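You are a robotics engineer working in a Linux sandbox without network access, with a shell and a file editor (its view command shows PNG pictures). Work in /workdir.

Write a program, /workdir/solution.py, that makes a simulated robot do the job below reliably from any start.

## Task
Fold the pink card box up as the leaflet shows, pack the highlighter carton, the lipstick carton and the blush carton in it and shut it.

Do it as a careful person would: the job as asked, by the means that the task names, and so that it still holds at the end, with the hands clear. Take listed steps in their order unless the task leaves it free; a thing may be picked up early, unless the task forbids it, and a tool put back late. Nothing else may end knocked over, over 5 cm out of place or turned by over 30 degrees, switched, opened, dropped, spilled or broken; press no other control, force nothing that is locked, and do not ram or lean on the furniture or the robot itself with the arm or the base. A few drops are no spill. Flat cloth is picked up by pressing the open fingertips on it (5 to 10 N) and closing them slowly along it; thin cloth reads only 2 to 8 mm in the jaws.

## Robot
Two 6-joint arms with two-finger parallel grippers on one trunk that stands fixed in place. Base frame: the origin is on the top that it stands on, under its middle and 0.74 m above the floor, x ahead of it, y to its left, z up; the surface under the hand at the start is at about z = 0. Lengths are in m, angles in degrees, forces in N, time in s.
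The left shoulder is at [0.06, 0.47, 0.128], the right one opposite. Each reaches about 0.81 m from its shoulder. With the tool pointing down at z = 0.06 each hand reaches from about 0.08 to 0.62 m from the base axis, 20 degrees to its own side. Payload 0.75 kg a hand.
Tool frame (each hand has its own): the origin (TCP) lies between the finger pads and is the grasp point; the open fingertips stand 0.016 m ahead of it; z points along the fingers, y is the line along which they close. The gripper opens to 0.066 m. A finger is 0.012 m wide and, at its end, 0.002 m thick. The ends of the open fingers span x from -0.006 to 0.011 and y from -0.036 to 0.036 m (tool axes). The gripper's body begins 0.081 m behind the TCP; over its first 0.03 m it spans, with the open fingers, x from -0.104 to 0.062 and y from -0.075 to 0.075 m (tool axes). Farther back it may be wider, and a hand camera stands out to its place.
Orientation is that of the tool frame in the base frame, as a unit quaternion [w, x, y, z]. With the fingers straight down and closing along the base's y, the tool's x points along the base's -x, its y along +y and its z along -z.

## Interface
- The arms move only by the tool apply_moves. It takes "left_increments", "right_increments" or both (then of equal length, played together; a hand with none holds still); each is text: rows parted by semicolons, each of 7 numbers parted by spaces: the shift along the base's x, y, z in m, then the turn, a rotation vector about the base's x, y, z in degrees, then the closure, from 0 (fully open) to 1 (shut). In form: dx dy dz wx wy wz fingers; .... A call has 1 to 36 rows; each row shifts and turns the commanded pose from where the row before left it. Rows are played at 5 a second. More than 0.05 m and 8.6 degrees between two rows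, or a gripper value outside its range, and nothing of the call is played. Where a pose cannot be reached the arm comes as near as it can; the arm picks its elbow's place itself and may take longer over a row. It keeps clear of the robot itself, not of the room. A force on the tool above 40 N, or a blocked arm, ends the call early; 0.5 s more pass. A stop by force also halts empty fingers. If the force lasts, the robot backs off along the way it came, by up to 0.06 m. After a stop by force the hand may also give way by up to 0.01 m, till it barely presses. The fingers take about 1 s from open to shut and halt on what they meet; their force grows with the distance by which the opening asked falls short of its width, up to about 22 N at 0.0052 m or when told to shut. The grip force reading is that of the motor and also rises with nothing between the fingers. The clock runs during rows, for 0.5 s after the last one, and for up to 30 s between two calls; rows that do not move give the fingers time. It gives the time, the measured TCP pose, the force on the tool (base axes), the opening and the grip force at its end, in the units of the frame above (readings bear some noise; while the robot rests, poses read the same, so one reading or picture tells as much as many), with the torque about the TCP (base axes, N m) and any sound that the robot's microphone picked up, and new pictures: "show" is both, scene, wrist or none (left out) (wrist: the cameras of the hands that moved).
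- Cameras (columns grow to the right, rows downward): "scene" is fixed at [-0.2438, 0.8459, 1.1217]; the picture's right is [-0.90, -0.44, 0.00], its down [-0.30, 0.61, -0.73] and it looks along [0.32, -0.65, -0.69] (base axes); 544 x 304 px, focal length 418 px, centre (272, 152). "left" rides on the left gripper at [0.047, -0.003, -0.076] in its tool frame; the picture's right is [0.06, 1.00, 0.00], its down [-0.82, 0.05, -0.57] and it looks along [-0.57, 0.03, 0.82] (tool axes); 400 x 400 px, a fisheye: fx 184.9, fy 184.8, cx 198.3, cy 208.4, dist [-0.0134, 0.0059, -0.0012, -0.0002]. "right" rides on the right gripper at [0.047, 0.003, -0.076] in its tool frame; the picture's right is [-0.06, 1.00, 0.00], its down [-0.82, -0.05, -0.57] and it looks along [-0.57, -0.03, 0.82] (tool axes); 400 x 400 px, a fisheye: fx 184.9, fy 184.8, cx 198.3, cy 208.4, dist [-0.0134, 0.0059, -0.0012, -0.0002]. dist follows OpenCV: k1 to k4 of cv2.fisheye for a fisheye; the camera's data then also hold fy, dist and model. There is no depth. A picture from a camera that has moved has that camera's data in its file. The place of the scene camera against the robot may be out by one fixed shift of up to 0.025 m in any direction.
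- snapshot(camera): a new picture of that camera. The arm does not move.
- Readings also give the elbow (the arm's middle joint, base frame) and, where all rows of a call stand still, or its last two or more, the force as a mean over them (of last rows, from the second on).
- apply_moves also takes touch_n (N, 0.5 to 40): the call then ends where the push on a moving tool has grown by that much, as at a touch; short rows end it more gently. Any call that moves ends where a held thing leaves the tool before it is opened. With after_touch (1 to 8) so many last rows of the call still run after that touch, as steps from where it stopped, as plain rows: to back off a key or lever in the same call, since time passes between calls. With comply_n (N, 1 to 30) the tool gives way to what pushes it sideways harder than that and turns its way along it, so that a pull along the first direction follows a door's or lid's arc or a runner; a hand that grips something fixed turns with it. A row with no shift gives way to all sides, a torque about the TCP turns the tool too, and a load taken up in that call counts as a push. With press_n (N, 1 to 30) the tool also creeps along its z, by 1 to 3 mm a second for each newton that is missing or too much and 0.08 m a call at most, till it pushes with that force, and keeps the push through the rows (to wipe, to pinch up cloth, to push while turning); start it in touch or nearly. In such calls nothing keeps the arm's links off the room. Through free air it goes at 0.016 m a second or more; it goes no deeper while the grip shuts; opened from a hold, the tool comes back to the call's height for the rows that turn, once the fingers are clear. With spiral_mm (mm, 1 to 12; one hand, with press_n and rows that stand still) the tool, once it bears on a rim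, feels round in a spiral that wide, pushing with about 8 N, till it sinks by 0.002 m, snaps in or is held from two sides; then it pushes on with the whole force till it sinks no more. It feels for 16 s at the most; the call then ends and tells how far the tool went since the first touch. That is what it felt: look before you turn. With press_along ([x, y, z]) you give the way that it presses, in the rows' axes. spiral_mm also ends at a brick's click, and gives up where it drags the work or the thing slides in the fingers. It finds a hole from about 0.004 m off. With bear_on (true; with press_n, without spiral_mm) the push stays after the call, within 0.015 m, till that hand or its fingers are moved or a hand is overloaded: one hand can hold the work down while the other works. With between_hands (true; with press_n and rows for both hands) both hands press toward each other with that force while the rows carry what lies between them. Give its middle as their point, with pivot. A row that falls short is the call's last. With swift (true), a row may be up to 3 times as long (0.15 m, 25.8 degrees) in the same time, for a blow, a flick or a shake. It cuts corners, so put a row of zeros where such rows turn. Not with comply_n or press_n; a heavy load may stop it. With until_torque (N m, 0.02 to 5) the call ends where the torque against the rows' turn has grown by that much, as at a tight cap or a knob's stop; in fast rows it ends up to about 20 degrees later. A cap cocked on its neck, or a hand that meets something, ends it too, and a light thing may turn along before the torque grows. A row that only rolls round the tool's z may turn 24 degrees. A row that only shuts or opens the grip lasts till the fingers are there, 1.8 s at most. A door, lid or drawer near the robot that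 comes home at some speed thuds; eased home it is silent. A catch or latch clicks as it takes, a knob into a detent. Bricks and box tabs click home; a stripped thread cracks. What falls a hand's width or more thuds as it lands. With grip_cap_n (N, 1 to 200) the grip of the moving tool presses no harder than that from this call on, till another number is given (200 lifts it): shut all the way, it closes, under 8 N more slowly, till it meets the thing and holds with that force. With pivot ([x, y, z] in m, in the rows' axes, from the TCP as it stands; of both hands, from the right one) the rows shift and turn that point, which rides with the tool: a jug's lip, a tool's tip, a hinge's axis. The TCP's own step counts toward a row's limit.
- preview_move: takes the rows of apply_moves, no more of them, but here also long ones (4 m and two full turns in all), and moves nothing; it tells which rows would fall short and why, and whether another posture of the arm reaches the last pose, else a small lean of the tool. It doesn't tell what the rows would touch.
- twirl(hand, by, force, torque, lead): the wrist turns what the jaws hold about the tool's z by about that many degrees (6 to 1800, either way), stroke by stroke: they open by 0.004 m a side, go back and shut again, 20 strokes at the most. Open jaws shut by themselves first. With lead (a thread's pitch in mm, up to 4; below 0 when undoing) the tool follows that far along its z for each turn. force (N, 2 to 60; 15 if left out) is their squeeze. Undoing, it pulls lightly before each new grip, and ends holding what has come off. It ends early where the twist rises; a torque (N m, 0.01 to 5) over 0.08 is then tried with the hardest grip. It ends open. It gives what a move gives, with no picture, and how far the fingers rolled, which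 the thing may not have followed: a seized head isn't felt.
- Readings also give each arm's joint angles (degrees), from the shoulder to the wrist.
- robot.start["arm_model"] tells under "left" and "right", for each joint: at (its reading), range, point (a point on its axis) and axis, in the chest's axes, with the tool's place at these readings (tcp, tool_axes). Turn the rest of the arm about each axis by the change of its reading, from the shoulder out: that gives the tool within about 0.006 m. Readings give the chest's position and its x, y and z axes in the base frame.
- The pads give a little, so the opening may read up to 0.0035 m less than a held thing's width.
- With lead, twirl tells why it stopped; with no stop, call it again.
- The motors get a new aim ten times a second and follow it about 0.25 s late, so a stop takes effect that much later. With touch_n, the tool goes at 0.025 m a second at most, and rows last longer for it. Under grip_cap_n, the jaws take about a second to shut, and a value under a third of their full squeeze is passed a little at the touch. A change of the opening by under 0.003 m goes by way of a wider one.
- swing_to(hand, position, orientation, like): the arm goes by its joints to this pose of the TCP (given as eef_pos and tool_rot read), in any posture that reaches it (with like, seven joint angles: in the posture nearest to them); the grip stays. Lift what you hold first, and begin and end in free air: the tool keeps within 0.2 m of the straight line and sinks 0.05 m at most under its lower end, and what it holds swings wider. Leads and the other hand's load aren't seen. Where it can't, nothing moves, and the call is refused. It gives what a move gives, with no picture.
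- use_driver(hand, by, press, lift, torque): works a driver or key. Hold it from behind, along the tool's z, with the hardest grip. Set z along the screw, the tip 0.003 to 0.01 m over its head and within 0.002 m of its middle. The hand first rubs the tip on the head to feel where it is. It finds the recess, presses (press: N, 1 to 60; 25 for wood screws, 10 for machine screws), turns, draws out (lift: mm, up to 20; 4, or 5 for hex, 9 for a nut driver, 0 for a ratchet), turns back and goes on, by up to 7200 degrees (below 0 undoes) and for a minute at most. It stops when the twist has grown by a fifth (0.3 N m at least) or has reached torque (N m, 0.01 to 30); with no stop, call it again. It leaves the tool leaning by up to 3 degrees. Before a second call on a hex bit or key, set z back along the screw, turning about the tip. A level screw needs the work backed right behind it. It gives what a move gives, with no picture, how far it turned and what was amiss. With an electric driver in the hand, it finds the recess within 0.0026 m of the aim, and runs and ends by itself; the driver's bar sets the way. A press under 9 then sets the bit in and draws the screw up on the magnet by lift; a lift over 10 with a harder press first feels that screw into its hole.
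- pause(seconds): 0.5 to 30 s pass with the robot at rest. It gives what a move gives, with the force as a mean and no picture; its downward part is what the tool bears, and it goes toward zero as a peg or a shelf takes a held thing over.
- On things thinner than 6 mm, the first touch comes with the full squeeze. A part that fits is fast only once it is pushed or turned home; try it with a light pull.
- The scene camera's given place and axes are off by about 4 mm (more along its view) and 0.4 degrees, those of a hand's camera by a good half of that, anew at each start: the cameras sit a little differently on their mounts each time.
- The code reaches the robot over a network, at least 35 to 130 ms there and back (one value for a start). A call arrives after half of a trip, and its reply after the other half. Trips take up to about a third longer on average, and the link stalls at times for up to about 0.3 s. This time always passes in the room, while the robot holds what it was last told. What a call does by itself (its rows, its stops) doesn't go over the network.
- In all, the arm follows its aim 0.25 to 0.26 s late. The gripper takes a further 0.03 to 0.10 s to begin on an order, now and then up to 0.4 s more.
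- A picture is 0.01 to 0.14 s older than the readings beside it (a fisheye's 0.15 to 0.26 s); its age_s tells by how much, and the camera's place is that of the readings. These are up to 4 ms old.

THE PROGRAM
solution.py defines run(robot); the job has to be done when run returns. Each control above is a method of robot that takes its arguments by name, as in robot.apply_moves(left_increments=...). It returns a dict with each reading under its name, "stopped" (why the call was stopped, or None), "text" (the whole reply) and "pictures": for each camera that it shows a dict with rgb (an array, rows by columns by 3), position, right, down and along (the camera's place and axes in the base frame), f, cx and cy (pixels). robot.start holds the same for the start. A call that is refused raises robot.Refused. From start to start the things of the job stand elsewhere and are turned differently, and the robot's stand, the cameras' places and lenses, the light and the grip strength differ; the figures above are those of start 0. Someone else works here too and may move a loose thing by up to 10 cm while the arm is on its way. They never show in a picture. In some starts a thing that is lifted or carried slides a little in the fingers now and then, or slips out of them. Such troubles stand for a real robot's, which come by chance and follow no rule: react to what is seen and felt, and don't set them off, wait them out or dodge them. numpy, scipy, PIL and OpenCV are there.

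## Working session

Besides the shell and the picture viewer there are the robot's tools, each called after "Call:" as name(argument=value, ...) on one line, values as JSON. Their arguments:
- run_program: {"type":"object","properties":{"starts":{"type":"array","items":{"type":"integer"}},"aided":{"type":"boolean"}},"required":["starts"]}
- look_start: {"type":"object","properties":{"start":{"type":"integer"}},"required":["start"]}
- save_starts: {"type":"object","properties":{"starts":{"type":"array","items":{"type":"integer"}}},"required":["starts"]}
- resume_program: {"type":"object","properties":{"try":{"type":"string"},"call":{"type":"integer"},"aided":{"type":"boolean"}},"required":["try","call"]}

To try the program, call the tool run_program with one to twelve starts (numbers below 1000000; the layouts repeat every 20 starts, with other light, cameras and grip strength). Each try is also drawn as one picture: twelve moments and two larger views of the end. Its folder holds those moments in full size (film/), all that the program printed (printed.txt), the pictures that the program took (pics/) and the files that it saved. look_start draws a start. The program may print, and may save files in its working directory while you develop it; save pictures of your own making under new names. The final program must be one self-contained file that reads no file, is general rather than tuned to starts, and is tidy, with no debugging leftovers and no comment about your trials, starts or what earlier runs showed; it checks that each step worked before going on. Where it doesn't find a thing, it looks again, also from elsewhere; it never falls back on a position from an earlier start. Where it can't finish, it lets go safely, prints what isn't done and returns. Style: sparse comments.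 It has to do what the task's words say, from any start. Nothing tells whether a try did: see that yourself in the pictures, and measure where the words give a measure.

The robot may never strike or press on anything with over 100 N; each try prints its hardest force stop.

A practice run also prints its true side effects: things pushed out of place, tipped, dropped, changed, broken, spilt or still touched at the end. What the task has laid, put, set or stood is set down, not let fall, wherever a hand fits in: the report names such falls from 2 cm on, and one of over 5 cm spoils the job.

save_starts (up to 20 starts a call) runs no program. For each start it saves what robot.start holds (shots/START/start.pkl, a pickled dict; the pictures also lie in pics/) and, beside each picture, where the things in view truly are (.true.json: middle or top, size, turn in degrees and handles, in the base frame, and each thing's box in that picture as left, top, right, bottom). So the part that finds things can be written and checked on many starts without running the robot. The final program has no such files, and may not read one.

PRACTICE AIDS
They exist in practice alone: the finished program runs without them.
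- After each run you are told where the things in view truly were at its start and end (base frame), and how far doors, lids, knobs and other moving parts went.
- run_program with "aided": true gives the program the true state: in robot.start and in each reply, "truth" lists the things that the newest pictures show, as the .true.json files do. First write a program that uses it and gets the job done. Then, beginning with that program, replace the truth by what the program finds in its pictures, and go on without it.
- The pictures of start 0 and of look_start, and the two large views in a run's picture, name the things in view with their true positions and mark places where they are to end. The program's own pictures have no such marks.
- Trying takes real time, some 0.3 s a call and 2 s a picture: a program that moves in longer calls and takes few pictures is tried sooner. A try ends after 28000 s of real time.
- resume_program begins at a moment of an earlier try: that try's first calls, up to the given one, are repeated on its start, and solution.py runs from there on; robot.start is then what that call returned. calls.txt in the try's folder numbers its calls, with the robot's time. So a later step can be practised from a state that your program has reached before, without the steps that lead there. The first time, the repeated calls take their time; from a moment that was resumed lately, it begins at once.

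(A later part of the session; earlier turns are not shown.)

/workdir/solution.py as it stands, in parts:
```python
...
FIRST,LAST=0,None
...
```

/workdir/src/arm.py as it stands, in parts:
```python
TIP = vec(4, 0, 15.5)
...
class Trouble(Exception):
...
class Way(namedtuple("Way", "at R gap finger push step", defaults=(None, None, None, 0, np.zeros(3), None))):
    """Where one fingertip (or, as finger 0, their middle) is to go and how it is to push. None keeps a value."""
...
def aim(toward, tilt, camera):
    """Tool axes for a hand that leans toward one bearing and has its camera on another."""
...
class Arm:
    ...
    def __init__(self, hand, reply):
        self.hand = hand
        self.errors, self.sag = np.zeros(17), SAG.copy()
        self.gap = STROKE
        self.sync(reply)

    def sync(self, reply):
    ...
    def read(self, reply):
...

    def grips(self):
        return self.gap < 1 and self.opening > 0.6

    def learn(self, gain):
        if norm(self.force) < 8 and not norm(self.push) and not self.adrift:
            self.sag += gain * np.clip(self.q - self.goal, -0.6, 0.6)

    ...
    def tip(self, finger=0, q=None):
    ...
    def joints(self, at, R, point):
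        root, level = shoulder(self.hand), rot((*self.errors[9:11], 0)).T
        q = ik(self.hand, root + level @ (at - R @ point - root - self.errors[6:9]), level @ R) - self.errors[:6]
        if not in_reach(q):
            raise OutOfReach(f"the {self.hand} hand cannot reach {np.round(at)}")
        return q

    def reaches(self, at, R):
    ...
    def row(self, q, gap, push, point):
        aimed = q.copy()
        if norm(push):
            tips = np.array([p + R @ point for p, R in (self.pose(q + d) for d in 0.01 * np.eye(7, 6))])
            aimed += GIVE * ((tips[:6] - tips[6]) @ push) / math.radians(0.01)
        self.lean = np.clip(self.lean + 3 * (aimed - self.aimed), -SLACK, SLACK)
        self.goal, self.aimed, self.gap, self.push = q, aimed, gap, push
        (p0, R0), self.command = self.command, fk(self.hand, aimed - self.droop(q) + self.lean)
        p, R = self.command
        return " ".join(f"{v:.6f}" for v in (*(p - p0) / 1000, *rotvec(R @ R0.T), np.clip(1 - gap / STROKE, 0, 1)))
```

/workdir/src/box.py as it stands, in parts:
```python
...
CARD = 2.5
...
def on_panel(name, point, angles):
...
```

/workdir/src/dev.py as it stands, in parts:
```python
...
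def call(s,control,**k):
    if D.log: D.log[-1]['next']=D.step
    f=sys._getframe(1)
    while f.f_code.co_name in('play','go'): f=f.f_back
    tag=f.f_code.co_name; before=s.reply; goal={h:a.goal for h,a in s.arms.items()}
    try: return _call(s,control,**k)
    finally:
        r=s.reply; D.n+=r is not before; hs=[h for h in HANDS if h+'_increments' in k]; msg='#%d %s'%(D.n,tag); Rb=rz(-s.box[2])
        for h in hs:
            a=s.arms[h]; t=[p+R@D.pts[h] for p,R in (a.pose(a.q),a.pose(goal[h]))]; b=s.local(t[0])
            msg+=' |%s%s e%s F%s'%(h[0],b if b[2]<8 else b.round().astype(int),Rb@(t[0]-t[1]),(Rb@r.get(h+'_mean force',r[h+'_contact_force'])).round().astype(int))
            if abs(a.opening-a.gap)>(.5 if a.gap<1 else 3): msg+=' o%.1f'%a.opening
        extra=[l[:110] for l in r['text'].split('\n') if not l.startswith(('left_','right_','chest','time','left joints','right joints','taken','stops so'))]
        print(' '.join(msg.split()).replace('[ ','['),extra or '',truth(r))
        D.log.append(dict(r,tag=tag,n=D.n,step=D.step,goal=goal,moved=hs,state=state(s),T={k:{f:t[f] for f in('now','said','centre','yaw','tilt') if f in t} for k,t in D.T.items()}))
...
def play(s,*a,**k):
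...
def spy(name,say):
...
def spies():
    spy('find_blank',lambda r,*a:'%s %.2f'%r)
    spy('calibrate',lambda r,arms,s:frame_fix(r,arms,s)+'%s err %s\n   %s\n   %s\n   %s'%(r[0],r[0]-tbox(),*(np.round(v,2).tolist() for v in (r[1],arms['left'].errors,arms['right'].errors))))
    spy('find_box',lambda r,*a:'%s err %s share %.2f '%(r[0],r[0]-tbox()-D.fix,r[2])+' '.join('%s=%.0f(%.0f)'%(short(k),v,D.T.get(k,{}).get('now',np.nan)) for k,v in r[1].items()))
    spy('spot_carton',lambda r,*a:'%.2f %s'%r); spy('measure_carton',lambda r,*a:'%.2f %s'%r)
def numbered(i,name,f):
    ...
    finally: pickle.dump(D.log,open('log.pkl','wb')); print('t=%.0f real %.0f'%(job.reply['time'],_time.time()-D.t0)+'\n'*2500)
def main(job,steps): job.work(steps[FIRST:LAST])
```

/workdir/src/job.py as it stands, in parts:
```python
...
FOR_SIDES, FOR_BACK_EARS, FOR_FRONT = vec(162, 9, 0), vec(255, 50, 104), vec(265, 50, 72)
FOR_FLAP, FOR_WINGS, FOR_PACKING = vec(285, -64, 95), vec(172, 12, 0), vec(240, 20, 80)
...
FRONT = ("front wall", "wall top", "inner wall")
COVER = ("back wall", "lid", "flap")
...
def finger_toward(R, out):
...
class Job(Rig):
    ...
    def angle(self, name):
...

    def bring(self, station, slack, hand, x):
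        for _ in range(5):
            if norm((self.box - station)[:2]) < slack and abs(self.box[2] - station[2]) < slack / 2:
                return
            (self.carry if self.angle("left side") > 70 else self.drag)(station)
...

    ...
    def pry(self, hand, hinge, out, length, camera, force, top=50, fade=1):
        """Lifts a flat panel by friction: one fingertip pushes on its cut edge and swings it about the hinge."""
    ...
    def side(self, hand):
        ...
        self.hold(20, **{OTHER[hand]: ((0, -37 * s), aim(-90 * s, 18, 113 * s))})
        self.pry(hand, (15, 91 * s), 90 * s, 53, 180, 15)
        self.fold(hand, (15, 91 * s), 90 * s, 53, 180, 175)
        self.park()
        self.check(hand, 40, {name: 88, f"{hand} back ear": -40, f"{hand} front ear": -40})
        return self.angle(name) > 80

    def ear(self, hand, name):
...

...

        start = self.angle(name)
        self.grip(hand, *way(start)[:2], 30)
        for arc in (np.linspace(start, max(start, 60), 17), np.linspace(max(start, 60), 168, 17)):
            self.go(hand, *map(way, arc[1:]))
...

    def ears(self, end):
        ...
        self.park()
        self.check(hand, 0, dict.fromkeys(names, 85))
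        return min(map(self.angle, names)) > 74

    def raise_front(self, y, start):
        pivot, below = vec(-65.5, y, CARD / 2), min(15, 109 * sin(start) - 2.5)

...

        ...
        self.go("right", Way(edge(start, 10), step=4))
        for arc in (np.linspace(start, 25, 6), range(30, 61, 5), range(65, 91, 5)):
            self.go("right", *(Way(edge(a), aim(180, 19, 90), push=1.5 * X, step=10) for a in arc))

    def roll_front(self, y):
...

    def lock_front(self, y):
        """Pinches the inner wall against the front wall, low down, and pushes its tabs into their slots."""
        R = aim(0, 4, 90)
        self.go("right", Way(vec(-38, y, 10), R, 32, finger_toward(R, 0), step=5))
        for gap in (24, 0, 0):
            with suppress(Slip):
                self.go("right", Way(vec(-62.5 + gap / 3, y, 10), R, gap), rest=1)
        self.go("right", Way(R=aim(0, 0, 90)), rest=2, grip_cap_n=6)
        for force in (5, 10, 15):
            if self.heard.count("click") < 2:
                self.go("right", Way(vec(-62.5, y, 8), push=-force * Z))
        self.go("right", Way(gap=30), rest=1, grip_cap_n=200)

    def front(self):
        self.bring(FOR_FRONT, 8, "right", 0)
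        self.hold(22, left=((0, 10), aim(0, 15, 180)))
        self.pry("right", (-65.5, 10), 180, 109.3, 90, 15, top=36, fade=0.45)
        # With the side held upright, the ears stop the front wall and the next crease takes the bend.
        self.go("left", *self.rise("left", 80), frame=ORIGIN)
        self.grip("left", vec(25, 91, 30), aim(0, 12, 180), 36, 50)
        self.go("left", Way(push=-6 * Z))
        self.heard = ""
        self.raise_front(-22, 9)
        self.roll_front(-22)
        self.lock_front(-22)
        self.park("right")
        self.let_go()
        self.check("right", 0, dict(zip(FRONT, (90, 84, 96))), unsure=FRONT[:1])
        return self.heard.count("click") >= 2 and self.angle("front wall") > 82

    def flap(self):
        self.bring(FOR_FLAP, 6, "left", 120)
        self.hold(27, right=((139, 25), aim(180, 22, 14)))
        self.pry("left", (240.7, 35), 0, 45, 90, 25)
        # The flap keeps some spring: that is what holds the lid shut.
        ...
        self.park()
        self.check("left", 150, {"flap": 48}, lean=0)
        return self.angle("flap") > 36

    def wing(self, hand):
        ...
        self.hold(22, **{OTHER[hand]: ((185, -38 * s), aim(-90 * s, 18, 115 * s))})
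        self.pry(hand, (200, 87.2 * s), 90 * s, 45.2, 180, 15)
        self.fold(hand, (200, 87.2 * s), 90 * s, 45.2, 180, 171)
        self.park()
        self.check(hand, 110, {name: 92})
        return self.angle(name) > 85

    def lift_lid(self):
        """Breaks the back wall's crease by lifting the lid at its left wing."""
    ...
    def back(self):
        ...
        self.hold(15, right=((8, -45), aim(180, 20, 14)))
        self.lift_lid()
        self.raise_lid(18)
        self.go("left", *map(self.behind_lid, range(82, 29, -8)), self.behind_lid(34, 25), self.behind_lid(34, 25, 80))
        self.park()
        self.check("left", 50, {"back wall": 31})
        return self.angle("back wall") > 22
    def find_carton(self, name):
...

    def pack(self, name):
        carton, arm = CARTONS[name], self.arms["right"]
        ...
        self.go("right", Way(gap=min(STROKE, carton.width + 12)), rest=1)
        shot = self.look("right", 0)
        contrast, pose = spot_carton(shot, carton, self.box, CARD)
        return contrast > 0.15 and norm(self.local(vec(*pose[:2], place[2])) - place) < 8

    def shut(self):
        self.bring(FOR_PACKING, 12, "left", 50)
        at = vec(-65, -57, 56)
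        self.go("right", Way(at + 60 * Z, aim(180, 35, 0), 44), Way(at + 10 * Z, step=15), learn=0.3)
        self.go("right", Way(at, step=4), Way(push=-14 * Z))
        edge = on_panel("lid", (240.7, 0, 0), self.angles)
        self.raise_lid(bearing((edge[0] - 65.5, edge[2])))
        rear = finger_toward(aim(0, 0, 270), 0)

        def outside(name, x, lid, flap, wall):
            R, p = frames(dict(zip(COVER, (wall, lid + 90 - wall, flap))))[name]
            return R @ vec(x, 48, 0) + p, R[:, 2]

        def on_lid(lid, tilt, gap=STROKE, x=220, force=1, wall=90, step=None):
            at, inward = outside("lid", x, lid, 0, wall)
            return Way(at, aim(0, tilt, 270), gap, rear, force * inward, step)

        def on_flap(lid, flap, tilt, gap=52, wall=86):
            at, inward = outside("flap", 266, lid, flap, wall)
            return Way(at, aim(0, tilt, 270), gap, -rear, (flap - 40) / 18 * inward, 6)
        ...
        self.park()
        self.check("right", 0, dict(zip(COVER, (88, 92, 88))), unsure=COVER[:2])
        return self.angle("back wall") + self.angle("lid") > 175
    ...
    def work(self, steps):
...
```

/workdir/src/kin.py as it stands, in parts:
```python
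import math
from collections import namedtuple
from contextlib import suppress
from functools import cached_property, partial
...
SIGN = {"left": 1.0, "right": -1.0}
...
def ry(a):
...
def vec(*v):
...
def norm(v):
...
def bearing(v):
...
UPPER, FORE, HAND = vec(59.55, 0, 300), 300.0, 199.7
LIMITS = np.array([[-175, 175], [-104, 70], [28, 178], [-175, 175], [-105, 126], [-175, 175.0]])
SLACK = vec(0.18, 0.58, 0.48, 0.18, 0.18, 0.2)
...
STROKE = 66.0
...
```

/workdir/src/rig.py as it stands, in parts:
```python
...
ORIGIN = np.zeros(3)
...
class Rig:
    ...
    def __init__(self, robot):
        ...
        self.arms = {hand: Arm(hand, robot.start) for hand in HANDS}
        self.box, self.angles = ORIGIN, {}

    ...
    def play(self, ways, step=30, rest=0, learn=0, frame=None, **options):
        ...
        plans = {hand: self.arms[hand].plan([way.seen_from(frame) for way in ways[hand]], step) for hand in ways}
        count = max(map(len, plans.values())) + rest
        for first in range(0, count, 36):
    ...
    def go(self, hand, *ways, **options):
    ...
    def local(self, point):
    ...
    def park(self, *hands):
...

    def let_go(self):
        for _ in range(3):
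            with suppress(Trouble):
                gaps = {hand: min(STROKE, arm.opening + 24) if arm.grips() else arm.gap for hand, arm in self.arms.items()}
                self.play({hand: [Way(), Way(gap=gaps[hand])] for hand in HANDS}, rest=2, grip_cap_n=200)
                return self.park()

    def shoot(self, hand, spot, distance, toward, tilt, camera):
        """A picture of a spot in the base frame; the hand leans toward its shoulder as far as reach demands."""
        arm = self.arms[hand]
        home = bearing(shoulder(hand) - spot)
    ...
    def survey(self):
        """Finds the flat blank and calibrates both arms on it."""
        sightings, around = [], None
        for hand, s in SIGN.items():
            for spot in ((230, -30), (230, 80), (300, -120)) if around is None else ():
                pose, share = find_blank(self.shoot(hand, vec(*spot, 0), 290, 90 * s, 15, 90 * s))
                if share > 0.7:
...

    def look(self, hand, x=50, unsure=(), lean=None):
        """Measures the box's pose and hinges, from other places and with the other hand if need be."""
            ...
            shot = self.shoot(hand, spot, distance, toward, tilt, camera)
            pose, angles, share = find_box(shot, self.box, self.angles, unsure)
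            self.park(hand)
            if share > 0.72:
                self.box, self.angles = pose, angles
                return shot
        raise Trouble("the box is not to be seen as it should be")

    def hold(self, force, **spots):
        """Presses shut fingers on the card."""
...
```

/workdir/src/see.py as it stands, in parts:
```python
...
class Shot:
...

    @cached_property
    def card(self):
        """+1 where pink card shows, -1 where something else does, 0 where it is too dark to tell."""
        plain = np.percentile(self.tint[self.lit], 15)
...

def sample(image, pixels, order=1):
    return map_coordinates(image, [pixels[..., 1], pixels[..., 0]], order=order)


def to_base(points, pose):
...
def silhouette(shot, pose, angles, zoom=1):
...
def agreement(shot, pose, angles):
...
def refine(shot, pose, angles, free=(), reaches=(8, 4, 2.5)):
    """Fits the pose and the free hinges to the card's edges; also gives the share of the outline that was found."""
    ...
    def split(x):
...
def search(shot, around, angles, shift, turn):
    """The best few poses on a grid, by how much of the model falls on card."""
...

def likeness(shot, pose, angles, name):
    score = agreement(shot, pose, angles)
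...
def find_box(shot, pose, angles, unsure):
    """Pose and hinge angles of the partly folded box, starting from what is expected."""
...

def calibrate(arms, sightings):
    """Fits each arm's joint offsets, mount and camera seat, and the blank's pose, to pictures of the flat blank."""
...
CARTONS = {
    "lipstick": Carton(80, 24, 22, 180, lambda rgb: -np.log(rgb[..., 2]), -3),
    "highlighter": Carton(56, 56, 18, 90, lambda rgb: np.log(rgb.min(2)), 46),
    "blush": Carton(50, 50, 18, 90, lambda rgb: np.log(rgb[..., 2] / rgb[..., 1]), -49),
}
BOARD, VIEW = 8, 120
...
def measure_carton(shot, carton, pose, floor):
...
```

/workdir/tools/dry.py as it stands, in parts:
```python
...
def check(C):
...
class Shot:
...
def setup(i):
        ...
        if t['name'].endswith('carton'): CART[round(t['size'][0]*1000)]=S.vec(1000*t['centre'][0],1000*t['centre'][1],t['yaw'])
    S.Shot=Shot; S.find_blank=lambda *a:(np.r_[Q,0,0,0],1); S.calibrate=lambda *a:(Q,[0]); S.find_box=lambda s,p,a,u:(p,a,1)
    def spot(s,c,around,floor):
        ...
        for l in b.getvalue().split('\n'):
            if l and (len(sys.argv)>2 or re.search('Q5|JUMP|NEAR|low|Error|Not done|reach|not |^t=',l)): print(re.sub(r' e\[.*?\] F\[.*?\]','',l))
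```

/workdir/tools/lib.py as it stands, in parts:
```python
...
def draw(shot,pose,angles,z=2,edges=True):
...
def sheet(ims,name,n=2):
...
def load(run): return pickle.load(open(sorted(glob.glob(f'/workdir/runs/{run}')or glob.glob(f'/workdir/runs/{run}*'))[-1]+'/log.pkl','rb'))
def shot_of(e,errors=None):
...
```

```bash
cd /workdir && ./pr 035_start17 200 | awk '/== 5/{c++} c==1' | head -42; echo; ./pr 035_start10 200 | awk '/== 5/{c++} /== 6/{c++} c==1' | sed -n 4,70p
```

```text
== 5 rolling over and locking the front wall t=396
#133 hold |l[-1 11 17] e[-0.7 0.6 2.2] F[0 0 3]  
#134 hold |l[-1.2 10.5 4.5] e[-1.2 0.5 1.5] F[0 0 19]  
#135 hold |l[-1.3 10.5 4.4] e[-1.3 0.5 1.4] F[-1 -1 25]  
#136 pry |r[-181.5 10.2 5.4] e[0.3 0.2 0.4] F[-6 0 1]  
#137 pry |r[-180.4 10.7 3. ] e[-0.8 0.7 0.2] F[-5 0 1]  
#138 pry |r[-178.2 10.5 1.3] e[-0.6 0.5 0.5] F[-8 1 3]  
#139 pry |r[-178. 10.5 1.3] e[-0.4 0.5 1.2] F[-5 -1 6]  
#140 pry |r[-173.8 9.8 1.2] e[-2. -0.2 1.1] F[-26 -1 2]  
#141 pry |r[-170 10 21] e[-0.9 -0.2 -1.7] F[-12 0 -3]  pink(266 49 1 73/0) iw=11 wt=11
#142 pry |r[-149 10 62] e[2.5 -0.1 -0.9] F[-6 1 -1]  wt=-1 iw=-1
#143 pry |r[-182 9 20] e[-1.1 -1.1 -1.9] F[7 -1 -1]  
#144 front |l[-1 11 77] e[-0.6 1. -2.7] F[-1 0 -4]  
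#145 grip |l[25 91 29] e[0.3 -0.2 -0.9] F[0 -1 2]  
#146 grip |l[25 91 28] e[-0.1 0.2 -2.2] F[0 0 3] o1.2  
#147 front |l[25 91 28] e[-0.2 0.1 -2.2] F[1 2 8] o1.2  
#148 raise_front |r[-188.7 -22.1 6.7] e[-0.5 -0.1 -1.5] F[-4 1 1]  ls=90
#149 raise_front |r[-182.5 -21.8 3.5] e[-0.3 0.2 0.4] F[-5 1 1]  
#150 raise_front |r[-163 -22 32] e[0.6 0. 0.9] F[0 0 -4]  
#151 raise_front |r[-121 -22 79] e[-0.1 -0.3 1.7] F[-6 1 -1]  rs=89
#152 raise_front |r[-68 -23 93] e[0.5 -0.8 1.2] F[-7 0 -1]  
#153 roll_front |r[-59 -22 86] e[1.6 0.2 2.5] F[-6 1 0]  
#154 roll_front |r[-35 -23 79] e[1.4 -0.5 2.7] F[-7 0 -1]  
#155 roll_front |r[-22 -24 55] e[1.4 -1.6 0.6] F[-8 0 -2]  
#156 roll_front |r[-25 -24 41] e[-0. -2. -0.5] F[2 -1 2]  
#157 roll_front |r[-30 -24 31] e[-0.6 -2. -1.8] F[1 -1 2]  
#158 roll_front |r[-38 -24 21] e[-0.6 -1.8 -2.8] F[6 0 0]  
#159 lock_front |r[-36 -24 13] e[1.9 -2.2 2.8] F[-8 1 -1]  
#160 lock_front |r[-52 -24 13] e[2.4 -1.7 3.3] F[2 -1 2]  
#161 lock_front |r[-62 -25 9] e[0.9 -3.4 -0.9] F[10 -1 -1]  
#162 lock_front |r[-62 -25 9] e[0.8 -3.4 -0.7] F[10 -1 -1]  
#163 lock_front |r[-63 -24 9] e[-0.4 -2.2 -1.2] F[9 -1 -1]  
#164 lock_front |r[-64.8 -23.6 4.6] e[-2.3 -1.6 -3.4] F[-4 0 1]  
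#165 lock_front |r[-66.6 -23.4 3.3] e[-4.1 -1.4 -4.7] F[-7 2 7]  
#166 lock_front |r[-66.6 -23.4 3.3] e[-4.1 -1.4 -4.7] F[-2 1 13]  
#167 lock_front |r[-60 -25 10] e[2.9 -3.3 1.6] F[-1 0 -2]  
#168 park |r[-313 -95 161] e[1.8 -2.8 1.1] F[5 -3 0]  
#169 let_go |l[22 91 31] e[-2.9 0.2 1.1] F[0 0 -3] |r[-314 -94 160] e[0.4 -1.7 0.5] F[4 -2 1]  
#170 park |l[219 76 159] e[-0.2 -0.5 -0.7] F[-3 -5 1] |r[-315 -93 160] e[-0.3 -1.3 0.3] F[4 -3 0]  
#171 shoot |r[-29 -53 176] e[0.7 -1. 2.9] F[-9 2 -4]  
  find_box [267.5  48.7  72.6] err [ 1.4 -0.2 -0.2] share 0.85 rs=88(89) rbe=84(86) rfe=91(-40) ls=89(89) lbe=83(86) lfe=89(86) fw=4(1) wt=83(-1) iw=87(-0)
#172 park |r[-314 -93 159] e[0.6 -1.2 -0.5] F[4 -3 0]  

#143 hold |l[-0.5 9.4 4.4] e[-0.5 -0.6 1.4] F[-2 1 21]  
#144 hold |l[-0.5 9.4 4.4] e[-0.5 -0.6 1.4] F[-2 -1 26]  
#145 pry |r[-181.5 11.4 5.1] e[0.3 1.4 0.1] F[-5 0 2]  
#146 pry |r[-179.6 11.4 2.6] e[-0. 1.4 -0.2] F[-6 2 0]  
#147 pry |r[-177.9 11. 1.2] e[0.1 1. 0. ] F[-5 -1 2]  
#148 pry |r[-177.5 11.1 0.8] e[0.5 1.1 0.3] F[-6 0 5]  
#149 pry |r[-172.6 11.3 0.7] e[-0.8 1.3 0.2] F[-15 0 0]  
#150 pry |r[-170 11 21] e[-0.3 1.4 -2.3] F[-9 0 -3]  pink(266 45 1 72/0) iw=8 wt=8 fw=3
#151 pry |r[-150 11 62] e[1.1 1.3 -0.9] F[-11 0 0]  iw=13 wt=14 fw=22
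#152 pry |r[-181 10 20] e[-0.1 0.3 -2.3] F[8 -2 -1]  iw=1 wt=1 fw=6
#153 front |l[0 9 79] e[-0.1 -1.5 -0.7] F[0 -1 -4]  
#154 grip |l[26 90 29] e[1.1 -0.6 -0.9] F[0 -1 2]  
#155 grip |l[25 92 28] e[-0.3 1.1 -1.9] F[0 1 2] o1.5  ls=90
#156 front |l[25 92 28] e[-0.2 1.1 -2. ] F[1 2 5] o1.5  
#157 raise_front |r[-187.1 -20.8 7.5] e[1.1 1.2 -0.6] F[-4 0 1]  
#158 raise_front |r[-182.4 -21.2 3. ] e[-0.2 0.8 -0.1] F[-5 1 0]  
#159 raise_front |r[-166 -24 29] e[-2.3 -2. -2.4] F[-3 0 -5]  pink(265 46 1 73/0) iw=5 wt=6 fw=15
#160 raise_front |r[-123 -24 79] e[-1.7 -2.3 1.9] F[-9 0 2]  iw=14 wt=15 fw=42
#161 raise_front |r[-68 -22 93] e[0.7 -0.5 1.6] F[-7 2 -1]  iw=7 wt=10 fw=81 rfe=89 lfe=89 rs=88
#162 roll_front |r[-60 -21 87] e[0.5 0.5 3.1] F[-7 1 1]  fw=88
#163 roll_front |r[-35 -23 82] e[0.8 -1.5 5.4] F[-8 2 2]  pink(268 49 1 75/0) iw=13 wt=30 fw=90
#164 roll_front |r[-22 -23 59] e[1.5 -0.9 4.7] F[-7 1 2]  wt=73
#165 roll_front |r[-25 -23 45] e[0.1 -1.2 3. ] F[2 -1 6]  wt=98 fw=88 rs=90
#166 roll_front |r[-29 -22 37] e[0.4 0.4 4.6] F[2 0 6]  pink(266 47 1 73/0) iw=24
#167 roll_front |r[-36 -21 25] e[0.9 0.9 2.1] F[7 0 4]  pink(265 45 1 72/0) iw=45
#168 lock_front |r[-35 -22 18] e[2.9 0.3 7.5] F[-7 1 2]  iw=50
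#169 lock_front |r[-54 -22 15] e[0.8 0.1 5.1] F[-4 1 1] ['stopped in row 2 (right hand): the held thing left the tool; the commanded pose is now the measured one'] iw=60
#170 lock_front |r[-60 -23 16] e[2.1 -0.8 5.5] F[5 0 3] o7.0  iw=109 fw=90 wt=72
#171 lock_front |r[-60 -23 16] e[2. -0.8 5.5] F[5 -1 3] o7.0  
#172 lock_front |r[-60 -23 15] e[2.2 -0.8 5.4] F[8 -1 6] o7.0  
#173 lock_front |r[-60 -23 15] e[2.1 -1.1 7.3] F[2 0 17] o7.0  
#174 lock_front |r[-60 -23 15] e[2.1 -1. 7.1] F[1 0 21] o7.0  iw=104 wt=76
#175 lock_front |r[-60 -23 15] e[2.1 -1. 6.6] F[2 0 25] o7.0  iw=100 wt=80
#176 lock_front |r[-63.4 -23.2 4.3] e[-0.9 -1.2 -3.7] F[0 0 -3] ['heard: click, click'] iw=95 wt=84
#177 park |r[-314 -91 157] e[-0.6 -1.8 -3. ] F[4 -2 0]  
#178 anchor  
#179 let_go |l[26 91 28] e[0.3 -0.2 -0.1] F[-1 -1 1] |r[-317 -89 160] e[-3. 0. -0.2] F[2 -1 -1]  
#180 park |l[222 79 159] e[1.3 0.8 -0.7] F[-3 -4 0] |r[-317 -89 160] e[-3.1 0.2 0.2] F[1 -1 -1]  
#181 anchor  
#182 shoot |r[-29 -49 177] e[-0. 2.9 3.7] F[-9 2 -3]  
  find_box [268.3  47.   72.6] err [-0.5 -1.1 -0.1] share 1.00 rs=90(90) rbe=84(86) rfe=89(90) ls=91(90) lbe=83(86) lfe=89(90) fw=90(90) wt=84(84) iw=96(95)
#183 park |r[-313 -89 161] e[0.5 0.6 0.9] F[5 -3 0]  
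== -> True
```

```bash
cd /workdir
./pr 035_start8 200 | awk '/== 5/{c++} c==1' | tail -8; cd tools; cat > t3.py <<'E'
from lib import *
ims=[]
for run in ('035_start0','035_start2'):
    L=load(run); E=[e for e in L if any(v[0]=='find_box' and any('front ear' in u for u in v[1][2]) for v in e.get('vision',[]))]
    for e in E[:3]:
        s=shot_of(e); v=e['vision'][0]; pose,ang,_=v[2]; ims.append(draw(s,pose,ang,edges=False)[:420])
        for name in [u for u in v[1][2] if 'front ear' in u]:
            A=range(-69,112,9); a=np.array([agreement(s,pose,{**ang,name:x}) for x in A]); l=np.array([likeness(s,pose,{**ang,name:x},name) for x in A])-a
            print(e['n'],name,(a-a.max()).astype(int),l.astype(int))
sheet(ims[:4],'a',2)
E
python3 t3.py
```

```text
#150 roll_front |r[-25 -25 42] e[-0.5 -3.2 0.4] F[0 0 6]  pink(268 54 1 74/0) wt=99 fw=89
#151 roll_front |r[-29 -22 32] e[-0.4 -0.2 -0.6] F[4 0 4]  pink(264 49 1 72/0) iw=27
#152 roll_front |r[-38 -22 23] e[-0.3 -0.4 0.1] F[-4 0 -2] ['stopped in row 4 (right hand): the held thing left the tool; the commanded pose is now the measured one'] pink(264 49 2 71/0) iw=46
rolling over and locking the front wall: stopped in row 4 (right hand): the held thing left the tool; the commanded pose is now the measured one
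#153 let_go |l[26 94 25] e[0.1 0.1 -0. ] F[-1 0 0] |r[-53 -22 24] e[0. 0. 0.3] F[-3 0 -1]  pink(264 49 2 71/1)
#154 park |l[222 77 160] e[1.9 1.6 -0.5] F[-1 -4 1] |r[-314 -90 156] e[0.6 2.4 -3.8] F[4 -2 0]  pink(243 -238 104 88/24) wt=95 iw=37 bw=2
#155 anchor  
#156 anchor  pink(243 -240 104 88/24)
52 right front ear [-159 -114  -57    0  -39  -48 -120 -224 -234 -136  -80  -64  -57  -48  -44  -39  -37  -35  -30  -30  -27] [ 0  0  0  0  2  4  7 18 28  9  2 11 13 14 22 15 13 17 19 18 90]
73 left front ear [-129  -93  -42    0  -16  -14  -81 -178 -185  -91  -41  -29  -22  -17  -15  -12   -8   -8   -5   -3   -1] [  0   0   0   1   3   2   4  12  45  17   2  10   8  15  12   8  15  13  13  13 100]
112 left front ear [-315 -315 -221    0 -185 -381 -514 -608 -577 -481 -354 -303 -275 -263 -256 -255 -259 -272 -284 -290 -280] [ 7  8 20 52 24  6 10 13  8 24  9  8 14 16 17 22 21 23 69 61 14]
112 right front ear [-191 -184  -70    0  -34 -129 -275 -424 -414 -321 -218 -174 -155 -141 -135 -135 -132 -137 -151 -154 -147] [31 22 12  1  0  0  0  3 13 22 33 28 24 19 20 22 22 25 70 73 17]
56 right front ear [ -69  -40  -13    0  -13  -36 -105 -211 -245 -158  -79  -61  -47  -41  -35  -31  -27  -24  -18  -17  -11] [ 0  0  0  0  0  0  0  4 52 67  4  5  7 10 14  9 10 10  7  8 78]
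78 left front ear [-108  -70  -31    0   -5  -15  -97 -201 -221 -136  -69  -51  -39  -35  -26  -23  -20  -16  -12   -9   -5] [ 0  0  0  0  1  1  2  5 20 19  1  5  7 10 10  6  9 10 10 11 81]
116 left front ear [-331 -301 -176    0 -147 -381 -536 -634 -607 -513 -393 -326 -300 -282 -274 -276 -284 -292 -306 -311 -301] [ 2  4 17 19  2  6  5  7  7  6  6 11 15 16 19 28 29 37 63 44 11]
116 right front ear [-182 -180  -84    0  -28  -79 -218 -369 -390 -319 -211 -162 -139 -131 -124 -125 -128 -129 -140 -145 -138] [ 7 10  5  0  0  0  0  0  3 29 68 45 29 22 18 18 12 14 67 65  7]
```

View /workdir/v/a.png

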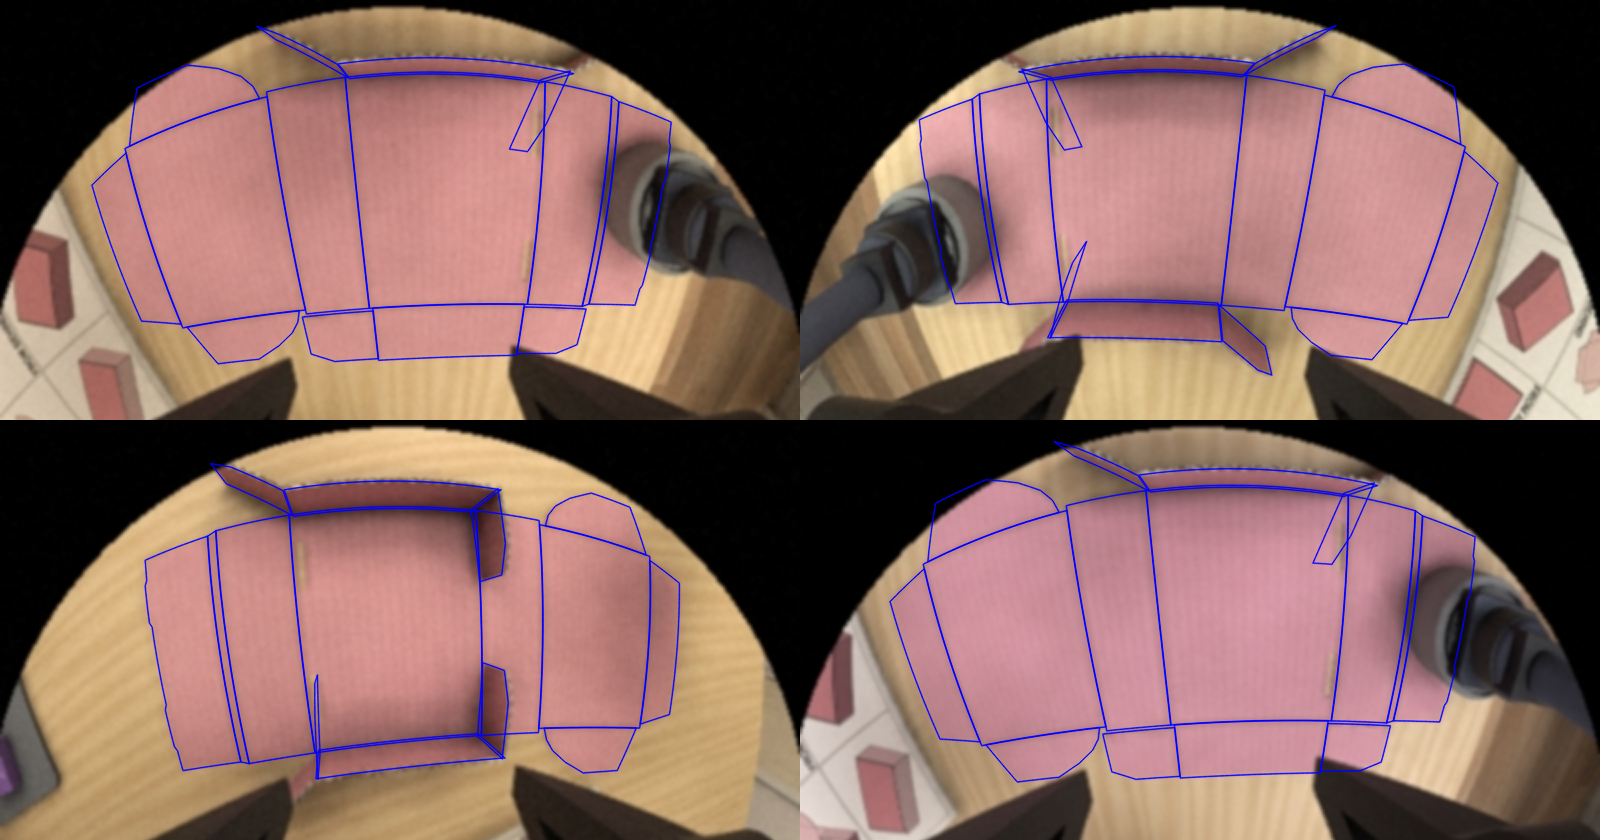

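```bash
cd /workdir && python3 - <<'E'
def sub(f,a,b,n=1):
    s=open(f).read(); assert a in s,(f,a); open(f,'w').write(s.replace(a,b) if n==0 else s.replace(a,b,n))
def cut(f,a,b,new):
    s=open(f).read(); i=s.index(a); j=s.index(b,i) if b else len(s); open(f,'w').write(s[:i]+new+s[j:])
open('tools/ed.py','w').write('''def sub(f,a,b,n=1):
    f=f if '/' in f else f'/workdir/src/{f}.py'; s=open(f).read(); assert a in s,(f,a); open(f,'w').write(s.replace(a,b) if n==0 else s.replace(a,b,n))
def cut(f,a,b,new):
    f=f if '/' in f else f'/workdir/src/{f}.py'; s=open(f).read(); i=s.index(a); j=s.index(b,i) if b else len(s); open(f,'w').write(s[:i]+new+s[j:])
''')
E
PYTHONPATH=tools python3 - <<'E'
from ed import *
sub('kin','[28, 178]','[13, 178]'); sub('kin','import math\n','import math\nimport re\n')
sub('arm','''        self.gap = STROKE
        self.sync(reply)
''','''        self.gap, self.holds = STROKE, False
        self.sync(reply)
        self.last = self.q, self.gap, self.push, TIP
''')
cut('arm','    def grips','    def learn','')
sub('arm','''level @ R) - self.errors[:6]
''','''level @ R)
''')
sub('arm','''{np.round(at)}")
        return q
''','''{np.round(at)}")
        return q - self.errors[:6]
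''')
sub('arm','''        aimed = q.copy()
''','''        aimed, self.last = q.copy(), (q, gap, push, point)
        self.holds &= gap < 1
''')
cut('see','''
    @cached_property
    def cuts''','\n\ndef sample','')
cut('see','def likeness','def calibrate','''def find_box(shot, pose, angles, expected):
    """Pose and hinge angles of the partly folded box, given how it last stood and which folds were tried since."""

    def settle(pose, angles):
        for _ in range(2):
            pose = refine(shot, pose, angles, reaches=(10, 5))[0]
            for name in expected:
                start = angles.get(name, 0)
                swing = np.arange(-69 if name.endswith("ear") else 0, 110, 3) + start % 3
                best = max(swing, key=lambda a: agreement(shot, pose, {**angles, name: a}) - 0.25 * abs(a - start))
                angles = {**angles, name: best}
        pose, fitted, share = refine(shot, pose, angles, [name for name, a in angles.items() if a], (5, 3, 2.5))
        return pose, {**angles, **{name: fitted[name] for name in expected if not name.endswith("ear")}}, share

    def guesses():
        yield from ((pose, state) for state in states)
        yield from ((guess, state) for state in states for guess in search(shot, pose, state, 128, 108))

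    states, fits = [{**angles, **expected}, angles][: 1 + bool(expected)], []
    for guess in guesses():
        fits.append(settle(*guess))
        if fits[-1][2] > 0.88:
            break
    return max(fits, key=lambda fit: fit[2])


def bare_share(shot, pose, angles):
    """How much of the box's expected outline shows something else."""
    inside = silhouette(shot, pose, angles)
    return cv2.erode(inside * (shot.card < 0), np.ones((7, 7))).sum() / max((inside * shot.lit).sum(), 1)


''')
sub('rig','self.box, self.angles = ORIGIN, {}','self.box, self.angles, self.expected, self.doubt = ORIGIN, {}, {}, False')
cut('rig','        count = max(map(len','    def go(','''        done, count = 0, max(map(len, plans.values())) + rest
        while done < count:
            span = range(done, min(count, done + 36))
            rows = {
                hand + "_increments": ";".join(self.arms[hand].row(*plan[min(i, len(plan) - 1)]) for i in span)
                for hand, plan in plans.items()
            }
            try:
                self.call("apply_moves", **rows, **(options if span.stop == count else {}))
                done = span.stop
            except Slip as slip:
                # Card that only brushes both fingers also counts as held.
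                row, hand = re.search(r"row (\\d+) \\((left|right)", self.reply["text"]).groups()
                if self.arms[hand].holds:
                    raise slip
                done = min(done + int(row), span.stop - 1)
                plans = {hand: plans.get(hand, [arm.last]) for hand, arm in self.arms.items()}
        for hand in ways:
            self.arms[hand].learn(learn)

''')
sub('rig','except Slip as slip:','except Slip:'); sub('rig','raise slip','raise')
cut('rig','    def let_go','    def shoot','''    def let_go(self):
        """Opens and withdraws the hands, last the one that holds the box down."""
        for arm in sorted(self.arms.values(), key=lambda arm: (arm.holds, -arm.gap)):
            for _ in range(3):
                with suppress(Trouble):
                    self.go(arm.hand, Way(), Way(gap=min(STROKE, arm.opening + 24)), rest=2, grip_cap_n=200)
                    self.park(arm.hand)
                    break

''')
sub('rig','''        sightings, around = [], None
        for hand, s in SIGN.items():
''','''        sightings, around = [], None
        for hand, s in SIGN.items():
            self.arms[hand].errors[:] = 0
''')
sub('rig','def look(self, hand, x=50, unsure=(), lean=None)','def look(self, hand, x=50, lean=None)')
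sub('rig','self.angles, unsure)','self.angles, self.expected)')
sub('rig','self.box, self.angles = pose, angles\n','self.box, self.angles, self.expected, self.doubt = pose, angles, {}, False\n')
cut('rig','    def hold',None,'''    def approach(self, ways):
        """Brings hands over the box and, unless it is already held, makes sure that it is still there."""
        if any(arm.holds or norm(arm.push) for arm in self.arms.values()):
            return self.play(ways, learn=0.3)
        self.play(ways, rest=2, learn=0.3, show="wrist")
        if min(bare_share(Shot(self.arms[hand], self.reply), self.box, self.angles) for hand in ways) > 9:
            raise Trouble("the box has been moved")

    def hold(self, force, **spots):
        """Presses shut fingers on the card."""
        spots = {hand: (vec(*at, 3), R) for hand, (at, R) in spots.items()}
        self.approach({h: [Way(at + 100 * Z, R, 0), Way(at + 70 * Z)] for h, (at, R) in spots.items()})
        self.play({h: [Way(at + 12 * Z, step=20), Way(at, step=5), Way(push=-0.7 * force * Z)] for h, (at, _) in spots.items()})
        for _ in range(3):
            lack = {hand: force + 3 - self.arms[hand].force[2] for hand in spots}
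            if max(map(abs, lack.values())) < 3:
                break
            self.play({hand: [Way(push=self.arms[hand].push - 0.8 * lack[hand] * Z)] for hand in spots})

    def grip(self, hand, at, R, gap, above=50):
        """Takes an upright panel between the fingers."""
        self.approach({hand: [Way(at - above * R[:, 2], R, gap)]})
        self.go(hand, Way(at, step=14), Way(), Way(gap=0), rest=1)
        if not 0.6 < self.arms[hand].opening < 5:
            raise Trouble(f"the {hand} hand has no hold of the card")
        self.arms[hand].holds = True

    def feel_down(self, hand, at, lowest, frame=None):
        """Lowers the hand in small steps till it meets something; gives the fingertips' height."""
        arm = self.arms[hand]
        self.go(hand, Way(at + 8 * Z, step=15), Way(at, step=4), frame=frame)
        free = arm.force[2]
        for depth in np.arange(2.5, 30, 2.5):
            if arm.force[2] > min(free, 5) + 4 or arm.tip()[2] < lowest:
                break
            self.go(hand, Way(at - depth * Z), frame=frame)
        return arm.tip()[2]
''')
sub('job','''    def bring(self, station, slack, hand, x):
''','''    def bring(self, station, slack, hand, x):
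        if self.doubt:
            self.look(hand, x)
''')
sub('job','''        self.pry(hand, (15, 91 * s)''','''        self.expected = {name: 88, f"{hand} back ear": -40, f"{hand} front ear": -40}
        self.pry(hand, (15, 91 * s)''')
sub('job','''self.check(hand, 40, {name: 88, f"{hand} back ear": -40, f"{hand} front ear": -40})''','self.look(hand, 40)')
sub('job','''        self.grip(hand, *way(start)[:2], 30)
''','''        self.expected[name] = 85
        self.grip(hand, *way(start)[:2], 30)
''')
sub('job','self.check(hand, 0, dict.fromkeys(names, 85))','self.look(hand, 0)')
sub('job','    def raise_front','''    def start_front(self):
        """Breaks the front wall's crease: one hand holds that wall flat while the other tips the box up about it."""

        def way(a):
            return Way(vec(-65.5, 0, CARD / 2) + ry(-a) @ vec(90, 91, 30), aim(0, 15 - a, 180))

        self.grip("left", *way(0)[:2], 36)
        self.hold(15, right=((-95, 0), aim(180, 25, 0)))
        self.go("left", *map(way, range(3, 43, 3)), *map(way, range(37, 16, -5)))
        self.go("right", Way(), Way(vec(-98, 0, 11), step=4), Way(vec(-125, 0, 70)))
        self.go("left", *map(way, range(15, -1, -3)))

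    def raise_front''')
cut('job','    def lock_front','    def flap','''    def lock_front(self, y):
        """Pinches the inner wall against the front wall, low down, and pushes its tabs into their slots."""
        R = aim(0, 4, 90)
        self.go("right", Way(vec(-38, y, 9), R, 32, finger_toward(R, 0), step=5))
        for z in (9, 6, 4):
            self.go("right", Way(vec(-54.5, y, z), R, 24), Way(vec(-62.5, y, z), R, 0), rest=3, grip_cap_n=200)
            if self.arms["right"].opening < 9:
                self.go("right", Way(R=aim(0, 0, 90)), rest=2, grip_cap_n=6)
                for force in (5, 10, 15, 20):
                    if self.heard.count("click") < 2 and self.arms["right"].force[2] < 30:
                        self.go("right", Way(vec(-62.5, y, 8), push=-force * Z))
            if self.heard.count("click") >= 2:
                break
        self.go("right", Way(gap=30), rest=1, grip_cap_n=200)

    def front(self):
        self.bring(FOR_FRONT, 8, "right", 0)
        self.expected, self.heard = dict(zip(FRONT, (90, 84, 96))), ""
        edge = on_panel("inner wall", (-174.8, 0, 0), self.angles)
        start = bearing((-65.5 - edge[0], edge[2]))
        if start < 14:
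            self.start_front()
        else:
            self.grip("left", vec(25, 91, 31), aim(0, 15, 180), 36)
        # With the side held upright, the ears stop the front wall and the next crease takes the bend.
        self.go("left", Way(push=-6 * Z))
        self.raise_front(-22, max(start, 15))
        self.roll_front(-22)
        self.lock_front(-22)
        self.let_go()
        self.look("right", 0)
        return self.heard.count("click") >= 2 and self.angle("front wall") > 82

''')
sub('job','for arc in (np.linspace(start, 25, 6), range(30, 61, 5), range(65, 91, 5)):','for arc in np.split(np.linspace(start, 90, 18), 3):')
sub('job','''        self.pry("left", (240.7''','''        self.expected = {"flap": 48}
        self.pry("left", (240.7''')
sub('job','self.check("left", 150, {"flap": 48}, lean=0)','self.look("left", 150, lean=0)')
sub('job','''        self.pry(hand, (200''','''        self.expected = {name: 92}
        self.pry(hand, (200''')
sub('job','self.check(hand, 110, {name: 92})','self.look(hand, 110)')
sub('job','''        self.lift_lid()
''','''        self.expected = {"back wall": 31, "lid": 0}
        self.lift_lid()
''')
sub('job','self.check("left", 50, {"back wall": 31})','self.look("left", 50)')
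cut('job','    def pack','    def shut','''    def pick(self, name):
        """Takes a carton; gives the fingertips' height above its underside."""
        carton, arm = CARTONS[name], self.arms["right"]
        pose = self.find_carton(name)
        self.go("right", Way(70 * Z, aim(0, 0, 0), STROKE), Way(45 * Z), frame=pose, learn=0.8)
        floor = self.feel_down("right", (BOARD + 6) * Z, -1, pose)
        if floor > BOARD + 10:
            raise Trouble(f"the fingers do not get down beside the {name} carton")
        self.go("right", Way((floor + 5) * Z), Way(gap=0), rest=1, frame=pose)
        if abs(arm.opening + 1 - carton.width) > 4:
            raise Trouble(f"the {name} carton is not in the hand")
        arm.holds, height = True, arm.tip()[2] - floor
        self.go("right", Way(30 * Z, step=10), Way((64 + height) * Z, step=20), frame=pose)
        return height

    def pack(self, name):
        carton = CARTONS[name]
        self.bring(FOR_PACKING, 25, "left", 50)
        place = vec(1.6, carton.place, self.pick(name) + CARD)
        self.go("right", Way(place + 62 * Z, aim(0, 0, carton.period)))
        self.go("right", Way(place + 35 * Z, step=15), learn=0.8)
        self.feel_down("right", place + 6 * Z, place[2] - 1)
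        self.go("right", Way(gap=min(STROKE, carton.width + 12)), rest=1)
        shot = self.look("right", 0)
        sharpness, pose = measure_carton(shot, carton, (*to_base(place, self.box)[:2], self.box[2]), CARD)
        return sharpness > 0.15 and norm(self.local(vec(*pose[:2], place[2])) - place) < 10

''')
sub('job','''        self.go("right", Way(at + 60 * Z, aim(180, 35, 0), 44), Way(at + 10 * Z, step=15), learn=0.3)
        self.go("right", Way(at, step=4), Way(push=-14 * Z))
''','''        self.approach({"right": [Way(at + 60 * Z, aim(180, 35, 0), 44), Way(at + 25 * Z)]})
        self.go("right", Way(at + 10 * Z), Way(at, step=4), Way(push=-14 * Z))
        self.expected = {"back wall": 88, "lid": 92}
''')
cut('job','''        self.check("right", 0, dict(zip(COVER''',None,'''        self.look("right", 0)
        return self.angle("back wall") + self.angle("lid") > 175

    def attempt(self, name, step):
        for _ in range(4):
            try:
                if step():
                    return True
            except Trouble as trouble:
                print(f"While {name}: {trouble}")
                self.doubt = True
                self.let_go()
        return False


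def run(robot):
    job = Job(robot)
    job.let_go()
    steps = job.steps()
    while steps and job.attempt(*steps[0]):
        del steps[0]
    print("Not done: " + "; ".join(name for name, _ in steps) if steps else "The box is folded, packed and shut.")
''')
sub('dev','def main(job,steps): job.work(steps[FIRST:LAST])','def main(job,steps): print("ALL DONE" if all(job.attempt(*s) for s in steps[FIRST:LAST]) else "NOT DONE")')
sub('dev',"    spy('spot_carton'","    spy('bare_share',lambda r,*a:'%.4f'%r)\n    spy('spot_carton'")
sub('dev',"in('play','go')","in('play','go','approach')")
sub('/workdir/tools/dry.py',"S.find_box=lambda s,p,a,u:(p,a,1)","S.find_box=lambda s,p,a,u:(p,{**a,**u},1); S.bare_share=lambda *a:0")
sub('/workdir/tools/dry.py',"Not done|","NOT DONE|While|")
E
./mk; python3 tools/dry.py 15 | grep -v 'JUMP 1[0-9] .]' | grep -v -e fold -e ' shut ' -e ' pry '| tail -32; python3 - <<'E'
import json,numpy as np
for i in range(20):
    T={t['name']:t for f in('scene','right') for t in json.load(open(f'/workdir/shots/{i}/pics/000_{f}.true.json'))['things'] if t['name'].endswith('carton')}
    n,t=min(T.items(),key=lambda k:np.hypot(k[1]['centre'][0]-.06,k[1]['centre'][1]+.47)); print(i,n[:4],t['centre'][:2],t['yaw'],round(1000*np.hypot(t['centre'][0]-.06,t['centre'][1]+.47)),end=' | ')
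E
```

```text
steps 0 None
#145 roll_front |r[-29 -22 33] ['65 36 70 0 73 83; NEAR 22 l_rail r_rail '] 
#146 roll_front |r[-37 -22 23] ['65 36 72 0 71 83; NEAR 23 l_rail r_rail '] 
#147 lock_front |r[-38 -22 9] ['65 39 68 0 75 83; NEAR 22 l_rail r_rail '] 
#148 lock_front |r[-63 -22 9] o1.4 ['65 38 71 0 73 83; NEAR 22 l_rail r_rail '] 
#161 park |l[345 -5 160] ['40 -16 117 3 75 39; JUMP 16 NEAR 24 l_d405 r_rail '] 
#351 park |l[260 25 160] ['40 -16 117 3 75 39; NEAR 13 l_fa r_rail '] 
t=872 real 8
0 lips [0.097, -0.313] -103.0 161 | 1 blus [0.105, -0.319] 87.0 158 | 2 high [0.066, -0.263] -83.0 207 | 3 high [0.059, -0.241] -84.0 229 | 4 high [0.029, -0.322] -84.0 151 | 5 high [0.047, -0.306] -84.0 165 | 6 high [0.19, -0.258] -78.0 249 | 7 high [0.029, -0.314] -88.0 159 | 8 high [0.054, -0.334] -80.0 136 | 9 high [0.057, -0.247] -88.0 223 | 10 blus [0.115, -0.332] 83.0 149 | 11 high [0.045, -0.329] -85.0 142 | 12 high [0.028, -0.312] -84.0 161 | 13 high [0.206, -0.323] -86.0 207 | 14 high [0.027, -0.253] -83.0 219 | 15 high [0.169, -0.297] -81.0 204 | 16 high [0.082, -0.3] -82.0 171 | 17 high [0.041, -0.322] -76.0 149 | 18 high [0.075, -0.251] -86.0 220 | 19 high [0.086, -0.31] -85.0 162 | 
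```

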